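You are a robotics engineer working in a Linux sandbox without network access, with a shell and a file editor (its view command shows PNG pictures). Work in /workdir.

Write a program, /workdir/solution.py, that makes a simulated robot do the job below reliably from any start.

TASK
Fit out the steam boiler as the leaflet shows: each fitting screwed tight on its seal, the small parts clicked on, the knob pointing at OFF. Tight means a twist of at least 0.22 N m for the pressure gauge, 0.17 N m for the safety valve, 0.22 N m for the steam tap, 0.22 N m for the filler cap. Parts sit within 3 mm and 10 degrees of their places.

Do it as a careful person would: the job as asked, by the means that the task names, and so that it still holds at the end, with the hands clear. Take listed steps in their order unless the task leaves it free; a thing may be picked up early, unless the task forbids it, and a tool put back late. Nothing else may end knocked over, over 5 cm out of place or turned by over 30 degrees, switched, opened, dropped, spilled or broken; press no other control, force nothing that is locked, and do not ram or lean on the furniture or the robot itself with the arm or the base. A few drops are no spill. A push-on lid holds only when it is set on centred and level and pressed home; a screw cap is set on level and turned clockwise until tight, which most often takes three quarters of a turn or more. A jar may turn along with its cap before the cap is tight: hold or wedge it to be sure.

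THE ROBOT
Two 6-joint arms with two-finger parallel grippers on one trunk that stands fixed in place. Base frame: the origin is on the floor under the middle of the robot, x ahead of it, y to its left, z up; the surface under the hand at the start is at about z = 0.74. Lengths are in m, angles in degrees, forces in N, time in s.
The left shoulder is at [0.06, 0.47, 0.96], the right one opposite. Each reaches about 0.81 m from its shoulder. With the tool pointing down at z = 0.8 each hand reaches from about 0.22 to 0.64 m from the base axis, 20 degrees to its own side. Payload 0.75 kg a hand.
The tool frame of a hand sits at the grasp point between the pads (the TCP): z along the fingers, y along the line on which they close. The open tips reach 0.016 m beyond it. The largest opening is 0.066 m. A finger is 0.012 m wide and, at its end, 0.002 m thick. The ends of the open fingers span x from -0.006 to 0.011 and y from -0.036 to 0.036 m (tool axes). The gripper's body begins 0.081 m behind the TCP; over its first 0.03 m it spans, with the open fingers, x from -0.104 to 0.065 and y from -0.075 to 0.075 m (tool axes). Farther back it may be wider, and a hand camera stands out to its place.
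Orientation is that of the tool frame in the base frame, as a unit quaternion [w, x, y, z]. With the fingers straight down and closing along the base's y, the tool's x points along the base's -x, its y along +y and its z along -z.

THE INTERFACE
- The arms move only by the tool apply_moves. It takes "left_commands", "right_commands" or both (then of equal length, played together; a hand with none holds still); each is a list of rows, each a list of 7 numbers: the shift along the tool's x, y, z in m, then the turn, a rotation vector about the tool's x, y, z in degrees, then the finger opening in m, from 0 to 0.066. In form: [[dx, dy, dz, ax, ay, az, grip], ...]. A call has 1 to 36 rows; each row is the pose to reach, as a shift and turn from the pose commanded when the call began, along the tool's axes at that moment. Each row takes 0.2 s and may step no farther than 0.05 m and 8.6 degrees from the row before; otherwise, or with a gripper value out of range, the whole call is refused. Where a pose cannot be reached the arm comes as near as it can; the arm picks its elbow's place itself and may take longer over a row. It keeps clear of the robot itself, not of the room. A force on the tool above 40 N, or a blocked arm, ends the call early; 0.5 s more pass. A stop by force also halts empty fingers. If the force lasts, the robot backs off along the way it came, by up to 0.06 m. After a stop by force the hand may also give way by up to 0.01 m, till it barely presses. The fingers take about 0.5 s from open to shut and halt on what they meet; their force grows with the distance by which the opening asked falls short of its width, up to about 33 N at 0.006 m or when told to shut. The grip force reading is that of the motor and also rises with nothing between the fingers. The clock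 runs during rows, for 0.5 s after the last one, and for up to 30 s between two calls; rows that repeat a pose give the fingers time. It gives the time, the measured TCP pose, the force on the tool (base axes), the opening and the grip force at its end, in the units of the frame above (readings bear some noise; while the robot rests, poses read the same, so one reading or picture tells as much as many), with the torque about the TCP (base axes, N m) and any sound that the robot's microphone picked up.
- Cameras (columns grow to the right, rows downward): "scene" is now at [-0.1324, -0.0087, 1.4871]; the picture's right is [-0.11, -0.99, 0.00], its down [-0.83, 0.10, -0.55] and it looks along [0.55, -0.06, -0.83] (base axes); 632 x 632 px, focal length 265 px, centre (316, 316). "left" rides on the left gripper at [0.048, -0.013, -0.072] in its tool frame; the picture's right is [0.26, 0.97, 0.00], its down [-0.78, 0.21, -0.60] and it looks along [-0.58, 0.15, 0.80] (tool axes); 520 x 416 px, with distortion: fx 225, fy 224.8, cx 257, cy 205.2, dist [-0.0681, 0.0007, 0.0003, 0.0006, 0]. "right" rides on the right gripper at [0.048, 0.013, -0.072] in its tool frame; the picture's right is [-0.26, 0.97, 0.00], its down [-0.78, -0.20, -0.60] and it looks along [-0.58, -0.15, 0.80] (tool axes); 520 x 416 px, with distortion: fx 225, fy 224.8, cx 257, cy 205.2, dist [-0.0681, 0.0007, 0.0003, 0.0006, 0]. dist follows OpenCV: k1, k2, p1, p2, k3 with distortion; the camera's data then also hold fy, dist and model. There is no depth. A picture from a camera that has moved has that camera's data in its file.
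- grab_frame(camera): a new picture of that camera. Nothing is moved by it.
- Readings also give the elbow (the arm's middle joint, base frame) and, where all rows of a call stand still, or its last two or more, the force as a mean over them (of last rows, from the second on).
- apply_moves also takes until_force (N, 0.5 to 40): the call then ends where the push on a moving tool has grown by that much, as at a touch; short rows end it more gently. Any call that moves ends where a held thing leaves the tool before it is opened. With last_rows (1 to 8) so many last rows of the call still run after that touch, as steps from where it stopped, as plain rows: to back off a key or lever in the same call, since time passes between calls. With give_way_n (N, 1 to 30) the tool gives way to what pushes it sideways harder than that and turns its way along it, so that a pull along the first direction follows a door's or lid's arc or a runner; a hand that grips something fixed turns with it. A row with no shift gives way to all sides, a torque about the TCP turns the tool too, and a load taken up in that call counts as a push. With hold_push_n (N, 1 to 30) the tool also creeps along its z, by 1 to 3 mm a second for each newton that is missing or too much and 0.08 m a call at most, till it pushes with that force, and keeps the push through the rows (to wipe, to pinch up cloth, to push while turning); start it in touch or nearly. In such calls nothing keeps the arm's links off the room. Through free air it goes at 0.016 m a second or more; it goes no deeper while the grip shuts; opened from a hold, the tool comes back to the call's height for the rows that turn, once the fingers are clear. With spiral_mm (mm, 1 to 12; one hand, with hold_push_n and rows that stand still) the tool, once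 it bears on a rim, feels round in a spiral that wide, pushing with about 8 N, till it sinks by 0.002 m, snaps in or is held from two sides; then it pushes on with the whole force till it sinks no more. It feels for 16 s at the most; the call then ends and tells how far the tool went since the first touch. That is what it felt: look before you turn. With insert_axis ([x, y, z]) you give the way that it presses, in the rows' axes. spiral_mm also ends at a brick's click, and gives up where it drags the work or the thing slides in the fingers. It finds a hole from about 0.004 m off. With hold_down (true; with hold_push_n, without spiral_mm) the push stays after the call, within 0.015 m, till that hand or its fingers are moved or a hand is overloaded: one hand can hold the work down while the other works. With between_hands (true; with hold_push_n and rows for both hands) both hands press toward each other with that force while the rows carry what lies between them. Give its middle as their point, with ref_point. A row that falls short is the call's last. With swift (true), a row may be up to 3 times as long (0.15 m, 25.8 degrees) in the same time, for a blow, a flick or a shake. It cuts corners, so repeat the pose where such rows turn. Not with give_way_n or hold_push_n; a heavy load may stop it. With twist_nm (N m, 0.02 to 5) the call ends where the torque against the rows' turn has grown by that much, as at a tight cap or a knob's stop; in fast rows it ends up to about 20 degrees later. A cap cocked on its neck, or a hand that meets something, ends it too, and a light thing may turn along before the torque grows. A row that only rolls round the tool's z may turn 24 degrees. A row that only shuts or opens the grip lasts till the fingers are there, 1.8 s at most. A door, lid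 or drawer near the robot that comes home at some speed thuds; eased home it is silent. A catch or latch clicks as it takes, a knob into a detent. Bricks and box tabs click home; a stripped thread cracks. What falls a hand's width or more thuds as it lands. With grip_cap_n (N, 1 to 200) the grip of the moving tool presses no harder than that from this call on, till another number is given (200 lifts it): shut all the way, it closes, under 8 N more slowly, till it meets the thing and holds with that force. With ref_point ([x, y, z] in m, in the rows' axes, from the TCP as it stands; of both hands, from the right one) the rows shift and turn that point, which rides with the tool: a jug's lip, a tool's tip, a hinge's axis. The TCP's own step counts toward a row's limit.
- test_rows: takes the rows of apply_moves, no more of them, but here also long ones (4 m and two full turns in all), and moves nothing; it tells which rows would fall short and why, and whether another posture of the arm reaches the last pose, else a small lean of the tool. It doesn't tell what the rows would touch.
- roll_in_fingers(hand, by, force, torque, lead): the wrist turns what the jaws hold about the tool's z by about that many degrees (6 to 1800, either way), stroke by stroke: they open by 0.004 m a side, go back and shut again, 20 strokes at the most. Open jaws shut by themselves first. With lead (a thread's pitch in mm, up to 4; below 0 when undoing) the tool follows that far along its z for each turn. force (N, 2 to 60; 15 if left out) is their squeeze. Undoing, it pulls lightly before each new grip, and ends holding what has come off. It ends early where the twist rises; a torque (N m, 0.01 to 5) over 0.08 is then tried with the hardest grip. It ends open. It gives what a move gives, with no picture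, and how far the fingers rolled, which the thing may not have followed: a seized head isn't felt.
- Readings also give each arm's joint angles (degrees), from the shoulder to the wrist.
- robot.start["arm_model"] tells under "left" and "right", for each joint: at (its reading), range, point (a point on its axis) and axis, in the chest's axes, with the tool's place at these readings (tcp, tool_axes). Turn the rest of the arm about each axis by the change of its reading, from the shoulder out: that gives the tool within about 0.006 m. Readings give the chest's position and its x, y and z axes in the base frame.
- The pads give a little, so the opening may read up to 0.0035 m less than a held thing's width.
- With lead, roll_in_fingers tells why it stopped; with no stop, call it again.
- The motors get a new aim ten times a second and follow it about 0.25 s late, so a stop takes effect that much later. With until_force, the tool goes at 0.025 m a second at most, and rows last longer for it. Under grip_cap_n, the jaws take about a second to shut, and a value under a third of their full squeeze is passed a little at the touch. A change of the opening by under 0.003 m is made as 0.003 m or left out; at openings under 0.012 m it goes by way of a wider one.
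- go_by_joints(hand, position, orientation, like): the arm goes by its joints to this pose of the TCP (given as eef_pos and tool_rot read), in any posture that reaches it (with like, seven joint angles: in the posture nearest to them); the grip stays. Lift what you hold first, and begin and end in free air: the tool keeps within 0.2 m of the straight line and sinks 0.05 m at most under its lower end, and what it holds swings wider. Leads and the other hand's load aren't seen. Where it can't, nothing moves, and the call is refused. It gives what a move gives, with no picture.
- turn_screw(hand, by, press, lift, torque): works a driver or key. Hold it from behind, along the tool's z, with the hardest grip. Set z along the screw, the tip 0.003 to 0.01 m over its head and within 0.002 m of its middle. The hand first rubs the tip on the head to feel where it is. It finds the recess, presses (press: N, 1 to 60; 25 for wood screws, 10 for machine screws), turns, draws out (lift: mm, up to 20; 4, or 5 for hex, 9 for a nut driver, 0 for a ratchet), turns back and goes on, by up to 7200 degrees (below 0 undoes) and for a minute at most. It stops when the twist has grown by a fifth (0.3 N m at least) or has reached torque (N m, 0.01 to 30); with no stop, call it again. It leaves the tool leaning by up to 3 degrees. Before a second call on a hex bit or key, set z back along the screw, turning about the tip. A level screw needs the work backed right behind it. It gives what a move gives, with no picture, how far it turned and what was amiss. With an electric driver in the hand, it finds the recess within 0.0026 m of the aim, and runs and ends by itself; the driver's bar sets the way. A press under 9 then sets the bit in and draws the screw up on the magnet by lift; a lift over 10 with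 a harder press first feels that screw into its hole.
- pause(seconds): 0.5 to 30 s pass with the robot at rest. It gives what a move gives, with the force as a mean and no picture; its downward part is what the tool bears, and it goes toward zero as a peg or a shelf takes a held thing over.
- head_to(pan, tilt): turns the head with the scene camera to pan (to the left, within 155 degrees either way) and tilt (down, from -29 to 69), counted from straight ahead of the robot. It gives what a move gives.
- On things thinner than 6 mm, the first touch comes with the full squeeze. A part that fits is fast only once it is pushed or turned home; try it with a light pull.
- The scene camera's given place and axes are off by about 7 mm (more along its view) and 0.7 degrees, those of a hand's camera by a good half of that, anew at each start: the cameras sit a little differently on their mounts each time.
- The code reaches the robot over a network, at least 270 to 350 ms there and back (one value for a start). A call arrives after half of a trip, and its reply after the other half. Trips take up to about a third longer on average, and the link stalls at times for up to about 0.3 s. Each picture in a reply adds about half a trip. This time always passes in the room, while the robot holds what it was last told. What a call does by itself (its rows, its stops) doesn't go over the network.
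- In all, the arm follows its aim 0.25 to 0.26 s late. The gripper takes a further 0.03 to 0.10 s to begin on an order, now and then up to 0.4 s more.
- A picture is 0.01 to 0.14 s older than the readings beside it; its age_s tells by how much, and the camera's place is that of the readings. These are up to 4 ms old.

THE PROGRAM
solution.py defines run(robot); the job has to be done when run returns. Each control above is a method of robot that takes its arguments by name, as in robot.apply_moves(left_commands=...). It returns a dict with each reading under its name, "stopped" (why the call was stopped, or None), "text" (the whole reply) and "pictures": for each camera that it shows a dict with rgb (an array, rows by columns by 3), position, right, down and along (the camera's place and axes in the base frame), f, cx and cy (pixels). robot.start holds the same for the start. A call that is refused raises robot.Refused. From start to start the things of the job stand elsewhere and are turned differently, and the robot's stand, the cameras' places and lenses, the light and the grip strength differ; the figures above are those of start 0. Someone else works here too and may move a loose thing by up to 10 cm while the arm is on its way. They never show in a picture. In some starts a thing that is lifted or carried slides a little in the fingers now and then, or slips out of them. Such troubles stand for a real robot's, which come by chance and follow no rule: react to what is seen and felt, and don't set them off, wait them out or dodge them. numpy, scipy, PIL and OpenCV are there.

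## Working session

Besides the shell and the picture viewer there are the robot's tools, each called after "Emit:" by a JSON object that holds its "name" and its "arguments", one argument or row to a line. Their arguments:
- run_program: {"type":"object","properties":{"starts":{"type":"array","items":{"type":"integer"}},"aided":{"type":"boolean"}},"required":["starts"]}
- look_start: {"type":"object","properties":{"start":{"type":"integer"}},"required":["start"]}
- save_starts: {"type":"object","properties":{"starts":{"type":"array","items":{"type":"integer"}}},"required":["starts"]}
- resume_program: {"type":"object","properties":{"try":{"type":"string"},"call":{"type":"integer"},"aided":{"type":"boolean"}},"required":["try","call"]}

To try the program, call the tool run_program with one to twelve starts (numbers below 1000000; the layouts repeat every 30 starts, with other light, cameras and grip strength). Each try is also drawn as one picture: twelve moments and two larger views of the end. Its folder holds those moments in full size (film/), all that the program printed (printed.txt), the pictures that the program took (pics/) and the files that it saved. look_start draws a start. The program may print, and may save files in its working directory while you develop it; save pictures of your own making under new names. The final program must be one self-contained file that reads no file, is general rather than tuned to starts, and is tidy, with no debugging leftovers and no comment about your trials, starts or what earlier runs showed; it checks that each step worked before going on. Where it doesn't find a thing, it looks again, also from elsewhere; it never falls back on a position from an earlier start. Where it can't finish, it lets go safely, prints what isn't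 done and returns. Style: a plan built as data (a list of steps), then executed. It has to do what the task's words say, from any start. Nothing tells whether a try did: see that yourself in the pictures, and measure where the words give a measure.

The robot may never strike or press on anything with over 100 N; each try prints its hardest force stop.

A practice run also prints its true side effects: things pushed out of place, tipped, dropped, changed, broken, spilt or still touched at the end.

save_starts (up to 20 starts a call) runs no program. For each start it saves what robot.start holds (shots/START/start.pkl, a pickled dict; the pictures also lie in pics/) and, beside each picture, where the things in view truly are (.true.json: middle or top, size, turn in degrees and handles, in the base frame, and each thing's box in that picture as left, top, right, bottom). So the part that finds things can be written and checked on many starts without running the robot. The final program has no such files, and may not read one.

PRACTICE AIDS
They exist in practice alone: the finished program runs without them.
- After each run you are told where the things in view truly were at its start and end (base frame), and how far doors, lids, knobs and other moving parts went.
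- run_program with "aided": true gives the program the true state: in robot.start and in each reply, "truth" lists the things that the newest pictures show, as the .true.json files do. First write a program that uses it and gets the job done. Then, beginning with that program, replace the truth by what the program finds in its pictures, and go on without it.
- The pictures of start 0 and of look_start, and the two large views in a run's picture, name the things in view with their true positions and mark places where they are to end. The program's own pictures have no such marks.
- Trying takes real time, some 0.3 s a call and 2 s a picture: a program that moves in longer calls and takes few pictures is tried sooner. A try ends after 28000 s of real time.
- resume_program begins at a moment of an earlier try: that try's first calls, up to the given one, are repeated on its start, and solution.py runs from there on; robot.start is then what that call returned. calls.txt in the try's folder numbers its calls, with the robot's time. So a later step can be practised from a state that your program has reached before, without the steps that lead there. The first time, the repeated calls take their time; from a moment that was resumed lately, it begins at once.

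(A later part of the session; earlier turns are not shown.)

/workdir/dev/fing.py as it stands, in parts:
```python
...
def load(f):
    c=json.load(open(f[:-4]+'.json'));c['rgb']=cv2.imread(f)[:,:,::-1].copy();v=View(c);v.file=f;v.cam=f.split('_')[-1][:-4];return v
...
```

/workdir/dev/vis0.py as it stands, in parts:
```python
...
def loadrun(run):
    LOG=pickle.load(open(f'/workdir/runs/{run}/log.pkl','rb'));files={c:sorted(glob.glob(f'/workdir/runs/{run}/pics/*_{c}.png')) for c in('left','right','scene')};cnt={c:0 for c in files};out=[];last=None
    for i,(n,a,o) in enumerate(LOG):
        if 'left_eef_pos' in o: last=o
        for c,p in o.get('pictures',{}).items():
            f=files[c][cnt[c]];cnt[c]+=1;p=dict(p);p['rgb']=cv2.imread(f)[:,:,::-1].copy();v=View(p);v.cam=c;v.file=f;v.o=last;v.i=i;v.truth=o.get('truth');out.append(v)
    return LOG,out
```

```bash
cd /workdir; cat dev/e4.py dev/pm.py dev/boil2.py dev/fing2.py dev/t9.py dev/mont.py
```

```text
def truth_bulks(tr,B):
    out=[slab((-92,102),(-150,150),(-100,0)).moved(B),post(27,0,31,(-36,100)).moved(B),post(12,0,20,(-36,-105)).moved(B),slab((-65,0),(-40,45),(0,13)).moved(B)]
    out+=[post(12,0,23,(56,y)).moved(B) for y in(-100,0,100)]
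    out.append(slab((0,50),(-290,290),(0,330)).moved(shift(B[0,3]+0.235,B[1,3],0.74)@rot('y',30)))
    for n,t in tr.items():
        c=np.array(t['centre'])*1000;s=np.array(t['size'])*1000;z=t['foot_top_z'][1]*1000
        if 'leaflet' in n: continue
        if 'board' in n: out.append(slab((-s[0]/2,s[0]/2),(-s[1]/2,s[1]/2),(740,z if 'seal' in n else 760)).moved(shift(c[0]*MM,c[1]*MM)@rot('z',t['yaw'])))
        else: out.append(post(s.max()/2+2 if t['tilt']>30 else s[0]/2,740,z,c[:2]))
    out+=[slab((-300,190),(-900,900),(700,850))]+[post(105,740,1020,(60,470*g)) for g in(-1,1)]
    return out
def down(side,p,tilt,az,roll):
    return pose(p)@rot('z',heading(np.array(p)-SHOULDER[side])+az)@rot('y',180-tilt)@rot('z',roll)
def main(robot):
    A={s:Arm(robot,s) for s in SIDES};zero=abs(robot.start['left_eef_pos'][0]-0.2602)<2e-4 and abs(robot.start['right_eef_pos'][1]+0.0991)<2e-4
    park={s:solve(s,down(s,[0.30,0.42*SIGN[s],1.06],0,0,0)) for s in SIDES}
    for s in SIDES: A[s].jump(park[s])
    robot.grab_frame(camera='scene')
    rng=np.random.default_rng(int(robot.start['left_eef_pos'][0]*1e4))
    def goto(a,q,bulks,margin=0.03):
        path=route(a.side,a.q,q,hand_balls(WIDE),bulks,margin) if bulks else joint_line(a.q,q)
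        if path is None: print('no route');return False
        sag=lambda q:np.array([0,0.5+max(0,60-q[2])*0.04,-0.3,0,0.3,0])
        if not a.command([p-a.offset-sag(p) for p in path[1:]],pace=0.9): raise Trouble('short')
        for i in range(2):
            if not a.command([a.aim+np.clip(q-a.q,-2,2)],wait=1): raise Trouble('short')
        return True
    if not zero:
        a=A['right'];n=0
        a.command([solve('right',down('right',[0.42,-0.35,0.95],0,0,0))])
        while n<260:
            T=down('right',[rng.uniform(.2,.36),rng.uniform(-.6,0),rng.uniform(.76,.86)],rng.uniform(0,62),rng.uniform(-180,180),rng.uniform(-180,180));q=solve('right',T)
            if slack(q)<0: continue
            c=clearance(T,hand_balls(WIDE),[slab((-300,150),(-900,900),(700,830))]+[post(80,740,1020,(60,-470))],0.08)[0]+0
            P=apply(T,BODY_BALLS[:,:3])
            if P[:,0].min()>0.22 or c<-0.02 or (P[:,2]-BODY_BALLS[:,3]).min()<0.745: continue
            Ts=inverse(forward('right',a.aim))@forward('right',np.linspace(a.aim,q,7)[1:]);r=turn_of(Ts[:,:3,:3])
            if norm(r,axis=1).max()>160: continue
            try: o=robot.test_rows(right_commands=np.c_[Ts[:,:3,3],r,[WIDE]*6].tolist());note('test',q=q,text=o['text']);n+=1
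            except robot.Refused as e: print(e);n+=1
        return
    for s in SIDES:
        a=A[s];g=SIGN[s]
        for p,t,az,roll in (([.50,.12*g,1.02],20,0,-100*g),([.62,.30*g,1.0],15,0,-150*g)):
            goto(a,solve(s,down(s,p,t,az,roll)),None);robot.grab_frame(camera=s)
        goto(a,park[s],None)
    if not zero: return
    A['left'].offset=np.array([-1.05,0.2,-0.1,2.55,0.85,1.48]);A['right'].offset=np.array([0.53,-0.25,0.49,-1.09,0.17,4.49])
    B=shift(0.435,0.005,0.839);tr=robot.truth;print(len(tr));bulks=truth_bulks(tr,B)
    for s in SIDES:
        a=A[s]
        for n,t in sorted(tr.items(),key=lambda a:a[1]['centre'][0]):
            c=np.array(t['centre'])
            if (c[1]>-0.02)!=(s=='left') or 'board' in n or 'leaflet' in n or 'stand' in n or ('seal' in n and 'black' not in n and 'green' not in n): continue
            N=1500;tilt=rng.uniform(0,62,N);az=rng.uniform(-180,180,N);roll=rng.choice([0,180],N)+rng.uniform(-40,40,N)
            T=pose(c)@rot('z',az)@rot('y',180-tilt)@rot('z',roll)@shift(-rng.uniform(0.0,0.025,N),0,-rng.uniform(0.03,0.075,N))
            q=solve(s,T);k=(slack(q)>0)&(q[:,2]>45);T=T[k];q=q[k];k=clearance(T,hand_balls(WIDE),bulks)>0.018;T=T[k];q=q[k]
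            if not len(T): print('none',n);continue
            eye=(T@a.mount)[:,:3,3]-c;d=norm(eye,axis=1);u=unit(eye);pick=[np.argmax(u[:,2]-4*d)]
            for i in range(2 if 'seal' in n or 'stand' in n else 4): pick.append(np.argmax(np.min([norm(u-u[j],axis=1) for j in pick],0)-8*d))
            while pick:
                j=min(pick,key=lambda j:np.abs(q[j]-a.q).max());pick.remove(j)
                if goto(a,q[j],bulks): robot.grab_frame(camera=s);note('part',name=n)
        goto(a,park[s],bulks)
from kba import *
SP=lambda z:shift(z=z*MM)@rot(y=90)
M={
'steam tap':(dict(R=16,hh=18,r=13,h=47,sr=3,H=57,sz=30,pr=4.3,br=5.5,b0=19,b1=26,er=4,bore=8.5,c=.7),lambda p:[drum('brass',p['R'],0,p['hh'],sides=6,phase=30),lathe('brass',[(p['r'],p['hh']),(p['r'],p['h']-p['c']),(p['r']-p['c'],p['h'])]),lathe('steel',[(p['sr'],p['h']),(p['sr'],p['H']-.7),(p['sr']-.7,p['H'])]),drum('brass',p['pr'],10,p['b0'],frame=SP(p['sz'])),lathe('brass',[(p['br'],p['b0']),(p['er'],p['b1'])],frame=SP(p['sz'])),drum('bore',p['bore'],-.05,0)]),
'safety valve':(dict(R=14.3,hh=17,nr=10,nh=29,r=12.4,h=54,cr=7,ch=57.5,sr=3,sh=62,br=7,H=66,bore=7),lambda p:[drum('brass',p['R'],0,p['hh'],sides=6,phase=30),drum('brass',p['nr'],p['hh'],p['nh']),lathe('brass',[(p['r'],p['nh']),(p['r'],p['h']),(p['cr'],p['ch'])]),drum('red',p['sr'],p['ch'],p['sh']),drum('red',p['br'],p['sh'],p['H']),drum('bore',p['bore'],-.05,0)]),
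'pressure gauge':(dict(R=12.5,hh=22,nr=8.5,nh=28,r=25,H=45,c=1.5,d=23),lambda p:[drum('brass',p['R'],0,p['hh'],sides=6,phase=30),drum('brass',p['nr'],p['hh'],p['nh']),lathe('steel',[(p['r'],p['nh']),(p['r'],p['H']-p['c']),(p['r']-p['c'],p['H'])],sides=40),drum('white',p['d'],p['H'],p['H']+.05,sides=40)]),
'filler cap':(dict(r=24.6,H=46,c=1),lambda p:[lathe('black',[(p['r'],0),(p['r'],p['H']-p['c']),(p['r']-p['c'],p['H'])],sides=40)]),
'red handwheel':(dict(a=16.5,lr=5,R=19.5,H=16),lambda p:[drum('red',p['a']/np.cos(np.pi/6),0,p['H'],sides=6)]+[drum('red',p['lr'],0,p['H'],at=(p['R']-p['lr'])*np.array([np.cos(a),np.sin(a)]),sides=18) for a in np.arange(6)*np.pi/3]),
'heat knob':(dict(r=16.2,H=20,c=.7,x0=1,x1=14.5,w=2.2),lambda p:[lathe('black',[(p['r'],0),(p['r'],p['H']-p['c']),(p['r']-p['c'],p['H'])]),block('white',(p['x0'],p['x1']),(-p['w'],p['w']),(p['H'],p['H']+.1))]),
'blue outlet stopper':(dict(sr=4.7,sh=16,r=9.8,H=36,c=1,sc=1),lambda p:[lathe('steel',[(p['sr']-p['sc'],0),(p['sr'],p['sc']),(p['sr'],p['sh'])]),lathe('blue',[(p['r'],p['sh']),(p['r'],p['H']-p['c']),(p['r']-p['c'],p['H'])])]),
}
if __name__=='__main__':
    pa=pickle.load(open('p8.pkl','rb'));LOG,V=loadrun('010_start0');V=[v for v in V if v.i>0 and v.cam!='scene' and LOG[v.i+1][0]=='note:part'];prep(V);ims=[];rng=np.random.default_rng(0)
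    for n,(p0,f) in M.items():
        W=[v for v in V if LOG[v.i+1][1]['name']==n];t=[x for x in(W[0].truth['things'] if isinstance(W[0].truth,dict) else W[0].truth) if x['name']==n][0];c=np.array(t['centre'])*1000;H=t['size'][2]
        place=lambda p:shift(p['X']*MM,p['Y']*MM,p['Z']*MM)@rot(z=p['yaw'])@rot(y=p['tilt'])@rot(x=p['side'])@rot(z=p['spin'])@shift(z=-H/2)
        best=[];S=f(p0)
        for yaw in(range(0,360,10) if t['tilt']>45 else [0]):
          for spin in(range(0,360,30) if 'tap' in n else range(0,360,10) if 'knob' in n else range(0,60,10)):
            p=dict(X=c[0],Y=c[1],Z=c[2],yaw=yaw,tilt=t['tilt'],side=0,spin=spin);T=place(p);sc=0
            for v in W:
                Tc=inverse(cam(v,pa))@T
                for s in S:
                    if s.material in('brass','red','blue','white'): sc+=look(v.mat(s.material),v.project(apply(Tc,s.centre+(s.corners-s.centre)*0.9))).mean()
            best.append((sc,p))
        p={**pa,**p0,**max(best,key=lambda a:a[0])[1]};ps={'X':3,'Y':3,'Z':3,'spin':15,'tilt':3};ps['yaw' if t['tilt']>45 else 'side']=8
        sc=lambda p:[(f(p),place(p))];print('==',n,c,t['yaw'],t['tilt'])
        p=kba(W,sc,p,ps,(9,8,7,6),quiet=True)
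        p=kba(W,sc,p,{**ps,**{k:(.01 if k=='H' else .3 if k in('c','sc') else 1.5) for k in p0}},(6,5,4,3,3,2.5,2,2),camsig=np.array([.0003]*3+[.1]*3),step=2.0)
        for v in W[:5]:
            if v.C is None: continue
            a,b=v.C['uv'].min(0),v.C['uv'].max(0);m=((a+b)/2*4).astype(int);r=int((b-a).max()*2.3);im=cv2.copyMakeBorder(draw(v,v.C,4,w=(np.abs(v.r)<.6)*v.wt),300,300,300,300,0)
            ims.append(cv2.resize(im[m[1]-r+300:m[1]+r+300,m[0]-r+300:m[0]+r+300][::-1,::-1],(220,220),interpolation=cv2.INTER_AREA))
    while len(ims)%7: ims.append(ims[0]*0)
    cv2.imwrite('m.png',np.vstack([np.hstack(ims[i:i+7]) for i in range(0,len(ims),7)]))
from boil import *;from ba import *
import boil
def boiler2(p):
    S=boiler(p);b=p['bev'];ring=lambda i,z:[(-p['hx']+i+p['cx'],-p['hy']+i+p['cy'],z),(p['hx']-i+p['cx'],-p['hy']+i+p['cy'],z),(p['hx']-i+p['cx'],p['hy']-i+p['cy'],z),(-p['hx']+i+p['cx'],p['hy']-i+p['cy'],z)]
    S[0]=Solid(np.array([ring(0,-88),ring(0,-b),ring(b,0)])*MM,'grey');return S
if __name__=='__main__':
    LOG,V=loadrun('008_start0');V=[v for v in V if v.i>0]
    for v,T in zip(V,pickle.load(open('T8.pkl','rb'))): v.T=T;v.prior=T
    p={**P0,'bev':2,'cx':0,'cy':0,'hx':95,'hy':148};psig={k:3.0 for k in p if k not in('sx','sy')};psig['ch']=0.5;psig['bev']=1
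    B=shift(0.444,0,0.838)
    p=bundle(V,lambda p:[(boiler2(p),B)],p,psig,(7,6,5,4,4,3,3,2.5,2,2),np.array([.005,.005,.005,2,2,2]),extra=lambda v:bodies(v,[],B)[1:])
    pickle.dump(([v.T for v in V],p),open('T8b.pkl','wb'))
    ims=[draw(v,v.C,2,w=(np.abs(v.r)<0.6)*v.wt)[:500,:] for v in (V[5],V[27])]
    cv2.imwrite('m.png',np.vstack(ims))
from fing import *
F0=dict(zt=17,a0=-0.2,b0=8.5,i0=0,t0=1.5,a1=-25,b1=23.5,i1=7.5,o1=30,cx=17,cz=-52,cr=13,y1=32)
def finger(p,sg):
    ring=lambda z,a,b,i,o:[(a,sg*i,z),(b,sg*i,z),(b,sg*o,z),(a,sg*o,z)]
    S=[Solid(np.array([ring(-55,p['a1'],p['b1'],p['i1'],p['o1']),ring(p['zt'],p['a0'],p['b0'],p['i0'],p['t0'])])*MM,'finger')]
    S+=[drum('finger',p['cr'],sg*7.5,sg*p['y1'],frame=shift(p['cx']*MM,0,p['cz']*MM)@rot(x=-90))]
    S+=[block('finger',(-25,28),(sg*7.5,sg*32),(-85,-55))]
    return S
if __name__=='__main__':
    sets=[('right',[(f'/workdir/runs/007_start0/pics/{n:03d}_right.png',w) for n,w in zip((40,47,50,54,57,61),(66.1,39.9,30.1,19.9,10.1,0))])]
    for s in range(32):
        for h in('left','right'): sets.append((h,[(f'/workdir/shots/{s}/pics/000_{h}.png',66.1)]))
    sets=[(h,[(load(f),w) for f,w in L]) for h,L in sets]
    # coarse: shift camera
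    p=dict(F0);keys=list(p);rng=np.random.default_rng(0)
    X=[np.zeros(6) for _ in sets];sig=np.array([.003,.003,.003,.4,.4,.4])
    bs=lambda p,M,w:[(finger(p,sg),inverse(M)@shift(y=sg*w/2000)) for sg in(-1,1)]
    for i,(h,L) in enumerate(sets):
        v,w=L[0];M=mount(h);b=bs(p,M,w);C=contour(v,b,[0,1]);C['inner'][:]='black'
        P=apply(M,C['X']);X[i],sc=coarse(v,C,lambda x:v.project(apply(inverse(nudge(M,x)),P)),sig,rng,((10,600),(6,400),(3,400),(2,300)))
    for reach in(7,5,4,3,3,2,2):
        data=[]
        for i,(h,L) in enumerate(sets):
            M=nudge(mount(h),X[i]);R=[];Jp=[];Jc=[];W=[]
            for v,w in L:
                b=bs(p,M,w);C=contour(v,b,[0,1]);k=C['solid']<2;C={a:c[k] for a,c in C.items()};d,wt=edges(v,C['uv'],C['n'],reach);v.C=C;v.d=d
                def f(p,M):
                    b=bs(p,M,w);Xc=np.zeros((len(d),3))
                    for j in(0,1): m=C['body']==j;Xc[m]=apply(b[j][1],pts(b[j][0],C,m))
                    return ((v.project(Xc)-C['uv'])*C['n']).sum(1)
                f0=f(p,M);R.append(f0-d);W.append(wt*(4 if len(L)>1 else 1))
                Jp.append(np.stack([(f({**p,k:p[k]+1e-3},M)-f0)*1e3 for k in keys],1));Jc.append(np.stack([(f(p,nudge(M,np.eye(6)[j]*sig*1e-3))-f0)*1e3 for j in range(6)],1))
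            data.append([np.concatenate(a) for a in(R,W,Jp,Jc)])
        n=len(keys);x=np.zeros(n);xc=[np.zeros(6) for _ in data]
        for it in range(6):
            H=np.eye(n)/9;g=np.array([p[k]-F0[k] for k in keys])/9.;tmp=[]
            for (r,w,Jp,Jc),c,x0 in zip(data,xc,X):
                rr=r+Jp@x+Jc@c;Wt=w/(1+(rr/(0.25*reach))**2)**2/2**2
                A=np.linalg.inv(Jc.T@(Wt[:,None]*Jc)+np.eye(6));Bm=Jp.T@(Wt[:,None]*Jc);gc=Jc.T@(Wt*r)+x0/sig
                H+=Jp.T@(Wt[:,None]*Jp)-Bm@A@Bm.T;g+=Jp.T@(Wt*r)-Bm@A@gc;tmp.append((A,Bm,gc))
            x=-np.linalg.solve(H,g);xc=[-A@(gc+Bm.T@x) for A,Bm,gc in tmp]
        for k,a in zip(keys,x): p[k]+=a
        X=[a+c*sig for a,c in zip(X,xc)]
        rr=np.concatenate([(r+Jp@x+Jc@c)[w>0.3] for (r,w,Jp,Jc),c in zip(data,xc)]);print(reach,np.median(np.abs(rr)),np.mean(np.abs(rr)<0.7))
    print({k:round(a,2) for k,a in p.items()});X=np.array(X)*[1e3,1e3,1e3,1,1,1]
    print(X[:7]);print(X[1::2].mean(0),X[1::2].std(0),X[2::2].mean(0),X[2::2].std(0))
    V=[v for v,w in sets[0][1]][:4]+[sets[i][1][0][0] for i in(3,6)]
    ims=[draw(v,v.C,1,w=1.0*(np.abs(v.d)<0.7)) for v in V];cv2.imwrite('m.png',np.vstack([np.hstack(ims[:3]),np.hstack(ims[3:])]))
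from fing import *
import collections
names=['strainer','pressure gauge','safety valve','steam tap','filler cap','red handwheel','red lamp lens','green lamp lens','heat knob','blue outlet stopper','black seal','green seal','blue seal','red seal','stopper stand']
tiles=collections.defaultdict(list);tabs=[]
for s in range(32):
    for c in('left','right','scene'):
        v=load(f'/workdir/shots/{s}/pics/000_{c}.png');th=json.load(open(f'/workdir/shots/{s}/pics/000_{c}.true.json'))['things']
        X,Y=np.meshgrid(np.arange(.26,.6,.01),np.arange(-.55,.55,.01));P=apply(inverse(v.T),np.c_[X.ravel(),Y.ravel(),np.full(X.size,.74)]);uv=v.project(P);k=(uv>5).all(1)&(uv<[v.w-5,v.h-5]).all(1)
        col=look(v.rgb,uv[k]);r,g,b=col.T;k=(r>1.1*g)&(g>1.02*b)&(r<1.75*g)&(g<1.5*b)&(r>.18);t=np.median(col[k],0);tabs.append((c=='scene',*t,t[0]/t[1],t[2]/t[1],k.mean()))
        if c=='scene': continue
        for x in th:
            if x['name'] in names and 'box' in x:
                b=x['box'];m=np.array([b[0]+b[2],b[1]+b[3]])//2+40;r=max(b[2]-b[0],b[3]-b[1])//2+3
                if r>38: continue
                im=cv2.copyMakeBorder(v.rgb*np.array([.5,.38,.31])/t,40,40,40,40,0)[m[1]-r:m[1]+r,m[0]-r:m[0]+r]
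                tiles[x['name']].append(cv2.resize(np.clip(im[:,:,::-1]*255,0,255).astype(np.uint8),(64,64),interpolation=cv2.INTER_CUBIC))
tabs=np.array(tabs)
for k in(0,1): print(np.percentile(tabs[tabs[:,0]==k][:,1:],[0,10,50,90,100],axis=0))
cv2.imwrite('m.png',np.vstack([np.hstack((tiles[n]+[np.zeros((64,64,3),np.uint8)]*24)[:24]) for n in names]))
import sys,cv2,numpy as np
# usage: mont.py out scale cols rot files...
out=sys.argv[1];sc=float(sys.argv[2]);cols=int(sys.argv[3]);rot=int(sys.argv[4]);ims=[]
for f in sys.argv[5:]:
    crop=None
    if '@' in f: f,c=f.split('@');crop=[int(x) for x in c.split(',')]
    im=cv2.imread(f)
    if crop: im=im[crop[1]:crop[3],crop[0]:crop[2]]
    if rot: im=im[::-1,::-1]
    im=cv2.resize(im,None,fx=sc,fy=sc,interpolation=cv2.INTER_CUBIC if sc>=1 else cv2.INTER_AREA)
    cv2.putText(im,f.split('/')[-1][:-4],(2,12),0,0.45,(0,255,255),1)
    ims.append(im)
H=max(i.shape[0] for i in ims);W=max(i.shape[1] for i in ims)
rows=-(-len(ims)//cols)
M=np.zeros((rows*H,cols*W,3),np.uint8)
for k,i in enumerate(ims): M[k//cols*H:k//cols*H+i.shape[0],k%cols*W:k%cols*W+i.shape[1]]=i
cv2.imwrite(out,M)
```

View /workdir/start0/pics/000_scene.png

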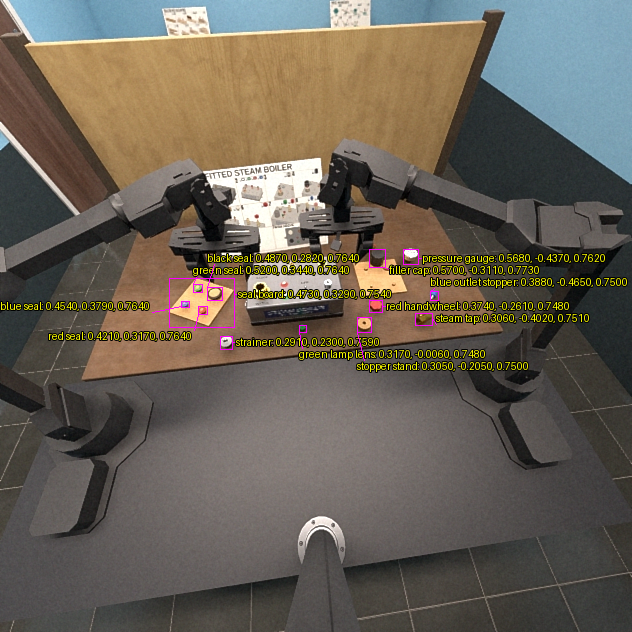

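```bash
cd /workdir/dev; cat boil.py | head -30; cat kba.py; cat fing.py | head -12; python3 - <<'E'
from vis0 import *
LOG,V=loadrun('010_start0')
for v in V:
    if v.i+1<len(LOG) and LOG[v.i+1][0]=='note:part': print(v.file.split('/')[-1],LOG[v.i+1][1]['name'],end='; ')
E
```

```text
from vis0 import *
P0=dict(hx=91,hy=146,gx=56,gy=102,sx=56,sy=0,tx=56,ty=-102,wx=-32,wy=102,rx=-12,ry=30,nx=-58,ny=30,kx=-35,ky=-37,ox=-35,oy=-108,
 gR=14,sR=15.5,tR=17,hexh=5,gr=4.8,sr=6.5,tr=8,gh=22,sh=22,th=22,gb=2.5,sb=4,tb=5,wR=27,wf=5,wr=19,wh=32,wb=13.5,rR=12,nR=14,rr=5,nr=6.5,lh=10,kr=3,kh=14,orr=9.5,oh=18,ob=4.5,ch=1.0)
def boiler(p):
    S=[block('grey',(-p['hx'],p['hx']),(-p['hy'],p['hy']),(-98,0))];c=p['ch']
    for k in 'gst':
        at=(p[k+'x'],p[k+'y']);r=p[k+'r'];h=p[k+'h']
        S+=[drum('brass',p[k+'R'],0,p['hexh'],at=at,sides=6),lathe('brass',[(r,p['hexh']),(r,h-c),(r-c,h)],at=at),drum('bore',p[k+'b'],h,h+0.05,at=at)]
    at=(p['wx'],p['wy']);S+=[drum('brass',p['wR'],0,p['wf'],at=at,sides=40),lathe('brass',[(p['wr'],p['wf']),(p['wr'],p['wh']-c),(p['wr']-c,p['wh'])],at=at,sides=40),drum('black',p['wb'],p['wh'],p['wh']+.05,at=at)]
    for k,m in(('r','red'),('n','green')):
        at=(p[k+'x'],p[k+'y']);r=p[k+'r'];S+=[drum(m,p[k+'R'],0,0.3,at=at),lathe('white',[(r,0),(r,p['lh']-c),(r-c,p['lh'])],at=at)]
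    S+=[lathe('steel',[(p['kr'],0),(p['kr'],p['kh']-c),(p['kr']-c,p['kh'])],at=(p['kx'],p['ky']))]
    at=(p['ox'],p['oy']);S+=[drum('steel',p['orr'],0,p['oh'],at=at),drum('bore',p['ob'],p['oh'],p['oh']+.05,at=at)]
    return S
CAMP={'left':np.array([0.048,-0.013,-0.072]),'right':np.array([0.048,0.013,-0.072])}
from base import CAMR
def mount(h):
    u,_,v=np.linalg.svd(CAMR[h]);return pose(CAMP[h],u@v)
def bodies(v,S,B): return [(S,inverse(v.T)@B),(fingers(v.cam,v.o[v.cam+'_gripper_width']),inverse(mount(v.cam)))]
def fitcam(v,S,B,reaches,sig):
    T0=v.T.copy();x=np.zeros(6)
    for reach in reaches:
        C=contour(v,bodies(v,S,B),[0]);d,w=edges(v,C['uv'],C['n'],reach);tgt=C['uv']+d[:,None]*C['n']
        w=w*np.where(C['solid']==0,0.3,1)
        f=lambda x:((v.project(apply(inverse(nudge(T0,x))@B,C['P']))-tgt)*C['n']).sum(1)
        for it in range(4):
            r=f(x);J=np.stack([(f(x+np.eye(6)[i]*sig*1e-3)-r)*1e3 for i in range(6)],1);W=w/(1+(r/(0.25*reach))**2)**2/1.0**2
            x=x-sig*np.linalg.solve(J.T@(W[:,None]*J)+np.eye(6),J.T@(W*r)+x/sig)
        v.T=nudge(T0,x)
    r=f(x);return C,r,w
from kin import *
from fing2 import finger
FP={'zt':16.0,'a0':-0.65,'b0':9.17,'i0':0,'t0':1.93,'a1':-26.43,'b1':23.35,'i1':7.13,'o1':32.91,'cx':16.6,'cz':-51.1,'cr':13,'y1':31}
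FS={sg:finger(FP,sg) for sg in(-1,1)}
def prep(V):
    for v in V: v.tool=v.read@inverse(mount(v.cam));v.q=ik(v.cam,v.tool[:3,3],v.tool[:3,:3]);v.g=grav(v.cam,v.q);v.x=np.zeros(6);v.wd=v.o[v.cam+'_gripper_width']
def mt(h,p): return nudge(mount(h),np.array([p.get(h[0]+'m%d'%i,0) for i in range(6)])*[1e-3,1e-3,1e-3,1,1,1])
def cam(v,p):
    h=v.cam;q=v.q+[p.get(h[0]+'q%d'%i,0)+p.get('flex%d'%i,0)*v.g[i]+p.get(h[0]+'flex%d'%i,0)*v.g[i]+p.get(h[0]+'gain%d'%i,0)*v.q[i]/100 for i in range(6)]
    return nudge(pose(*fk(h,q))@mt(h,p),v.x)
def isarm(k): return k[1:2] in('q','m') and k[0] in 'lr' and k[2:].isdigit() or 'flex' in k or 'gain' in k
def kba(V,scene,p,psig,reaches,camsig=np.array([.0003]*3+[.1]*3),active=None,creases=False,wfun=None,step=3.0,sig=1.0,quiet=False):
    keys=list(psig);p0=dict(p);p=dict(p);n=len(keys)
    for reach in reaches:
        W=scene(p);dp=[{**p,k:p[k]+1e-3*psig[k]} for k in keys];dW=[None if isarm(k) else scene(a) for k,a in zip(keys,dp)];data=[]
        for v in V:
            v.T=cam(v,p);bs=[(s,inverse(v.T)@T) for s,T in W]+[(FS[sg],inverse(mt(v.cam,p))@shift(y=sg*v.wd/2)) for sg in(-1,1)]
            C=contour(v,bs,active if active is not None else range(len(W)),step,creases);v.C=None
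            if C is None or len(C['P'])<8: continue
            d,w=edges(v,C['uv'],C['n'],reach)
            if wfun: w=w*wfun(C)
            def world(W):
                X=np.zeros((len(d),3))
                for b in np.unique(C['body']): m=C['body']==b;X[m]=apply(W[b][1],pts(W[b][0],C,m))
                return X
            X=world(W);f=lambda X,T:((v.project(apply(inverse(T),X))-C['uv'])*C['n']).sum(1);f0=f(X,v.T)
            Jp=np.stack([((f(X,cam(v,a)) if w_ is None else f(world(w_),v.T))-f0)*1e3 for w_,a in zip(dW,dp)],1);Jc=np.stack([(f(X,nudge(v.T,np.eye(6)[i]*camsig*1e-3))-f0)*1e3 for i in range(6)],1)
            data.append((v,C,f0-d,w,Jp,Jc))
        x=np.zeros(n);xc=[np.zeros(6) for _ in data];z0=np.array([(p[k]-p0[k])/psig[k] for k in keys])
        for it in range(6):
            H=np.eye(n);g=z0.copy();tmp=[]
            for (v,C,r,w,Jp,Jc),c in zip(data,xc):
                rr=r+Jp@x+Jc@c;Wt=w/(1+(rr/(0.25*reach))**2)**2/sig**2
                A=np.linalg.inv(Jc.T@(Wt[:,None]*Jc)+np.eye(6));Bm=Jp.T@(Wt[:,None]*Jc);gc=Jc.T@(Wt*r)+v.x/camsig
                H+=Jp.T@(Wt[:,None]*Jp)-Bm@A@Bm.T;g+=Jp.T@(Wt*r)-Bm@A@gc;tmp.append((A,Bm,gc))
            x=-np.linalg.solve(H,g);xc=[-A@(gc+Bm.T@x) for A,Bm,gc in tmp]
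        for k,a in zip(keys,x): p[k]+=a*psig[k]
        R=[];WW=[]
        for (v,C,r,w,Jp,Jc),c in zip(data,xc): v.x=v.x+c*camsig;v.C=C;v.r=r+Jp@x+Jc@c;v.wt=w;R.append(v.r);WW.append(w)
        R=np.concatenate(R);WW=np.concatenate(WW)
    print('n',len(R),'med',np.median(np.abs(R[WW>0.3])).round(3),'inl',np.mean(np.abs(R[WW>0.3])<0.7).round(2),'nudge',np.std([v.x for v in V],0)*[1e3,1e3,1e3,1,1,1],flush=True)
    sd=np.sqrt(np.diag(np.linalg.inv(H)))
    if not quiet: print(', '.join('%s=%.2f'%(k,p[k])+('(%.1f)'%(s*psig[k]) if s*psig[k]>0.25 else '') for k,s in zip(keys,sd)))
    return p
if __name__=='__main__':
    LOG,V=loadrun('008_start0');V=[v for v in V if v.i>0];prep(V);Ts,p=pickle.load(open('T8b.pkl','rb'))
    p={k:a*0.992 for k,a in p.items()};p.update(sx=56,kx=-37,ky=-35.5,kr=3,kh=14,X=435.5,Y=4.6,Z=838,yaw=0)
    psig={k:2.0 for k in p if k not in('sx','sy')};psig['ch']=0.5;psig['bev']=1;psig['yaw']=0.3
    for h,q,m in(('l',[1,.3,0,-2.43,.67,-1.6],[.99,-.49,5.1,-.19,.09,0]),('r',[.44,-.23,.74,-1,.03,4],[-.4,-.15,-1.3,-.08,.3,-.03])):
        for i in range(6): p[h+'q%d'%i]=q[i];psig[h+'q%d'%i]=2;p[h+'m%d'%i]=m[i];psig[h+'m%d'%i]=.3
    sc=lambda p:[(boiler2(p),shift(p['X']*MM,p['Y']*MM,p['Z']*MM)@rot(z=p['yaw']))]
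    p=kba(V,sc,p,psig,(5,4,3,3,2,2),camsig=np.array([.0001]*3+[.03]*3))
    for i in range(1,6): p['flex%d'%i]=0;psig['flex%d'%i]=[0,.2,.3,2,2,2][i]
    p=kba(V,sc,p,psig,(3,2,2,2),camsig=np.array([.0001]*3+[.03]*3))
    p=kba(V,sc,p,psig,(2,2,2),camsig=np.array([.0005]*3+[.2]*3))
    pickle.dump(p,open('p8.pkl','wb'))
    ims=[draw(v,v.C,2,w=(np.abs(v.r)<0.6)*v.wt)[:500,:] for v in (V[5],V[27])]
    cv2.imwrite('m.png',np.vstack(ims))
from boil import *;from ba import *
from scipy.optimize import least_squares
def load(f):
    c=json.load(open(f[:-4]+'.json'));c['rgb']=cv2.imread(f)[:,:,::-1].copy();v=View(c);v.file=f;v.cam=f.split('_')[-1][:-4];return v
if __name__=='__main__':
    v=load('/workdir/runs/007_start0/pics/040_right.png');M=mount('right')
    def tri(obs):
        f=lambda p:np.concatenate([v.project(apply(inverse(M),np.array([p[0],s*(w/2+p[1]),p[2]])*MM))+0.5-uv for w,s,uv in obs])
        s=least_squares(f,[0,0,10.]);print(s.x,np.round(s.fun,1))
    tri([(66.1,1,(330,139.3)),(39.9,1,(298.7,146.3)),(19.9,1,(275.3,152))])
    tri([(66.1,-1,(182.3,176.7)),(39.9,-1,(208,169.7)),(19.9,-1,(228.7,163.7))])
    tri([(66.1,1,(331.3,160.3)),(39.9,1,(301.7,166.7)),(19.9,1,(278.7,171))])
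036_left.png strainer; 041_left.png black seal; 046_left.png black seal; 051_left.png black seal; 056_left.png green seal; 062_left.png green seal; 067_left.png green seal; 076_right.png steam tap; 081_right.png steam tap; 086_right.png steam tap; 092_right.png steam tap; 097_right.png steam tap; 102_right.png red handwheel; 106_right.png red handwheel; 111_right.png red handwheel; 116_right.png red handwheel; 121_right.png red handwheel; 125_right.png blue outlet stopper; 130_right.png blue outlet stopper; 134_right.png blue outlet stopper; 139_right.png blue outlet stopper; 145_right.png blue outlet stopper; 149_right.png pressure gauge; 154_right.png pressure gauge; 158_right.png pressure gauge; 164_right.png pressure gauge; 168_right.png pressure gauge; 173_right.png filler cap; 177_right.png filler cap; 182_right.png filler cap; 187_right.png filler cap; 192_right.png filler cap; 196_right.png safety valve; 201_right.png safety valve; 205_right.png safety valve; 209_right.png safety valve; 214_right.png safety valve; 218_right.png heat knob; 222_right.png heat knob; 227_right.png heat knob; 231_right.png heat knob; 235_right.png heat knob; 
```

```bash
cd /workdir/dev; sed -i 's/if r>38: continue/if r>38 or min(m)-r<0 or m[0]+r>v.w+80 or m[1]+r>v.h+80: continue/' t9.py; python3 t9.py
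```

```text
[[0.408 0.293 0.208 1.249 0.684 0.413]
 [0.434 0.323 0.236 1.283 0.702 0.446]
 [0.511 0.387 0.28  1.342 0.735 0.517]
 [0.595 0.456 0.352 1.38  0.759 0.576]
 [0.661 0.52  0.386 1.422 0.808 0.955]]
[[0.373 0.281 0.191 1.221 0.68  0.205]
 [0.419 0.316 0.225 1.279 0.696 0.628]
 [0.456 0.338 0.248 1.343 0.732 0.67 ]
 [0.53  0.397 0.289 1.387 0.771 0.727]
 [0.574 0.459 0.357 1.435 0.781 0.753]]
```

View /workdir/dev/m.png

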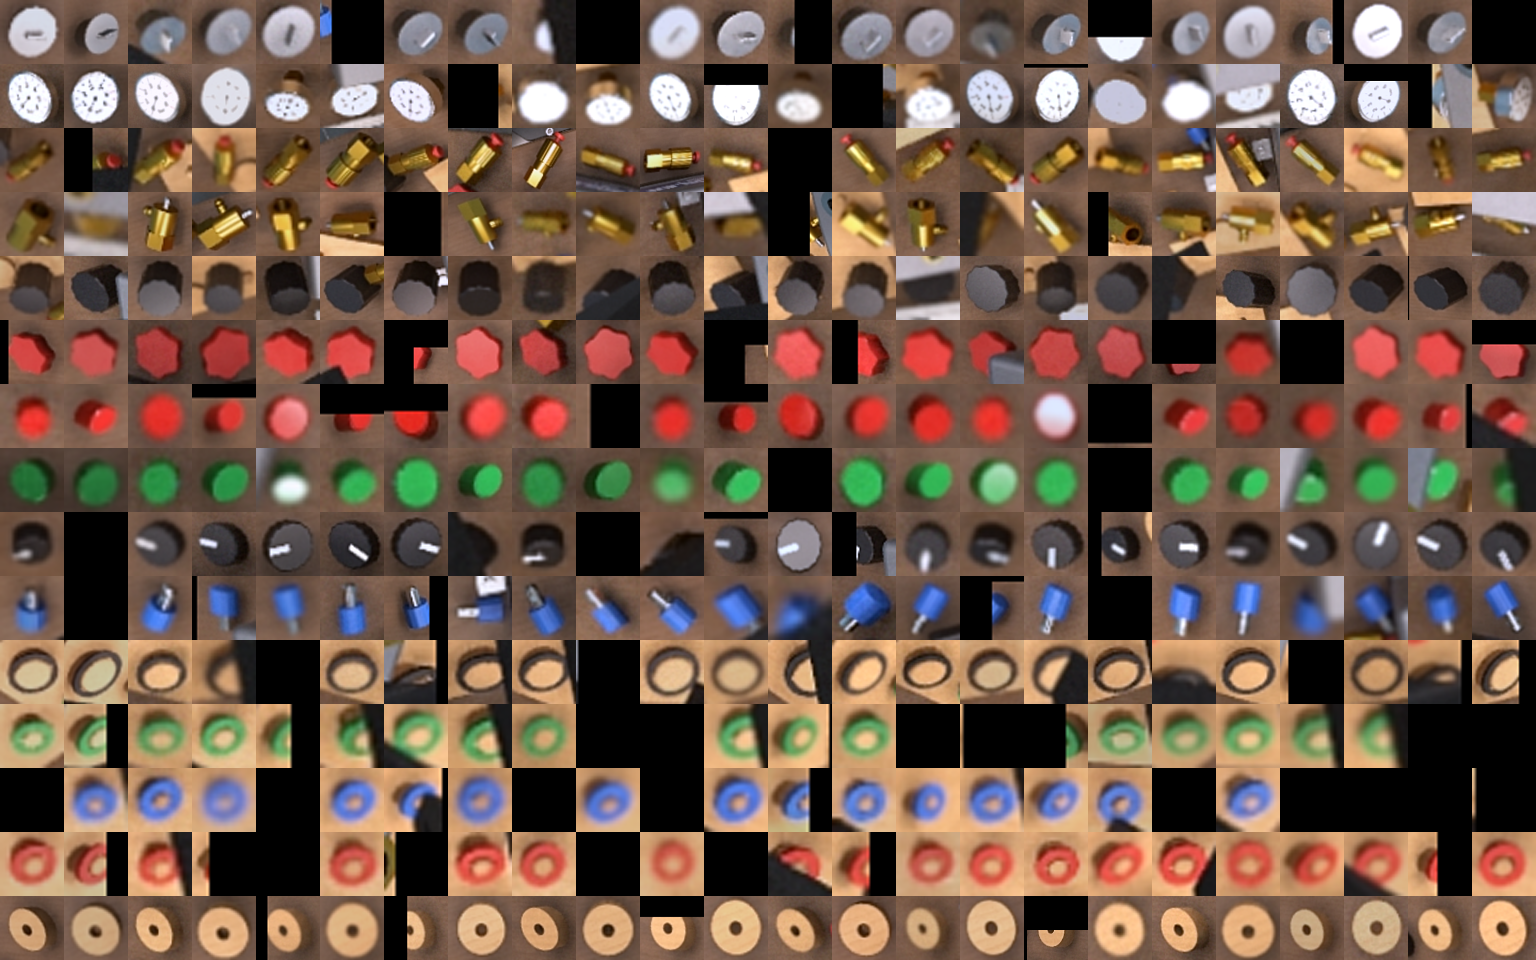

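```bash
cd /workdir/dev; P=../runs/010_start0/pics; python3 mont.py m2.png 1 3 1 $P/036_left.png $P/041_left.png $P/046_left.png $P/062_left.png $P/081_right.png $P/092_right.png; python3 -c "
import pickle;p=pickle.load(open('p8.pkl','rb'));print({k:round(float(v),2) for k,v in p.items()})"
```

```text
{'hx': 93.0, 'hy': 145.58, 'gx': 56.03, 'gy': 100.13, 'sx': 56.0, 'sy': 0.0, 'tx': 55.95, 'ty': -99.98, 'wx': -35.95, 'wy': 100.23, 'rx': -10.08, 'ry': 30.06, 'nx': -56.1, 'ny': 30.12, 'kx': -39.05, 'ky': -34.9, 'ox': -36.06, 'oy': -104.94, 'gR': 13.59, 'sR': 15.14, 'tR': 16.84, 'hexh': 4.52, 'gr': 4.82, 'sr': 6.43, 'tr': 8.17, 'gh': 22.77, 'sh': 22.7, 'th': 22.74, 'gb': 2.19, 'sb': 3.75, 'tb': 5.4, 'wR': 25.87, 'wf': 4.63, 'wr': 19.26, 'wh': 30.83, 'wb': 14.15, 'rR': 11.86, 'nR': 13.41, 'rr': 4.71, 'nr': 6.3, 'lh': 8.64, 'kr': 2.83, 'kh': 11.79, 'orr': 10.92, 'oh': 19.98, 'ob': 5.07, 'ch': 0.64, 'bev': 3.46, 'cx': 4.9, 'cy': -0.13, 'X': 435.61, 'Y': 4.89, 'Z': 836.68, 'yaw': -0.15, 'lq0': 1.01, 'lm0': 0.3, 'lq1': 0.91, 'lm1': -0.17, 'lq2': -0.31, 'lm2': 5.61, 'lq3': -2.58, 'lm3': -0.17, 'lq4': 0.59, 'lm4': -0.03, 'lq5': -1.64, 'lm5': -0.11, 'rq0': 0.46, 'rm0': -0.55, 'rq1': 0.54, 'rm1': 0.2, 'rq2': 0.08, 'rm2': -1.02, 'rq3': -1.07, 'rm3': -0.12, 'rq4': 0.17, 'rm4': 0.31, 'rq5': 4.57, 'rm5': -0.34, 'flex1': -0.04, 'flex2': 0.05, 'flex3': -0.13, 'flex4': -0.04, 'flex5': 1.16}
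```

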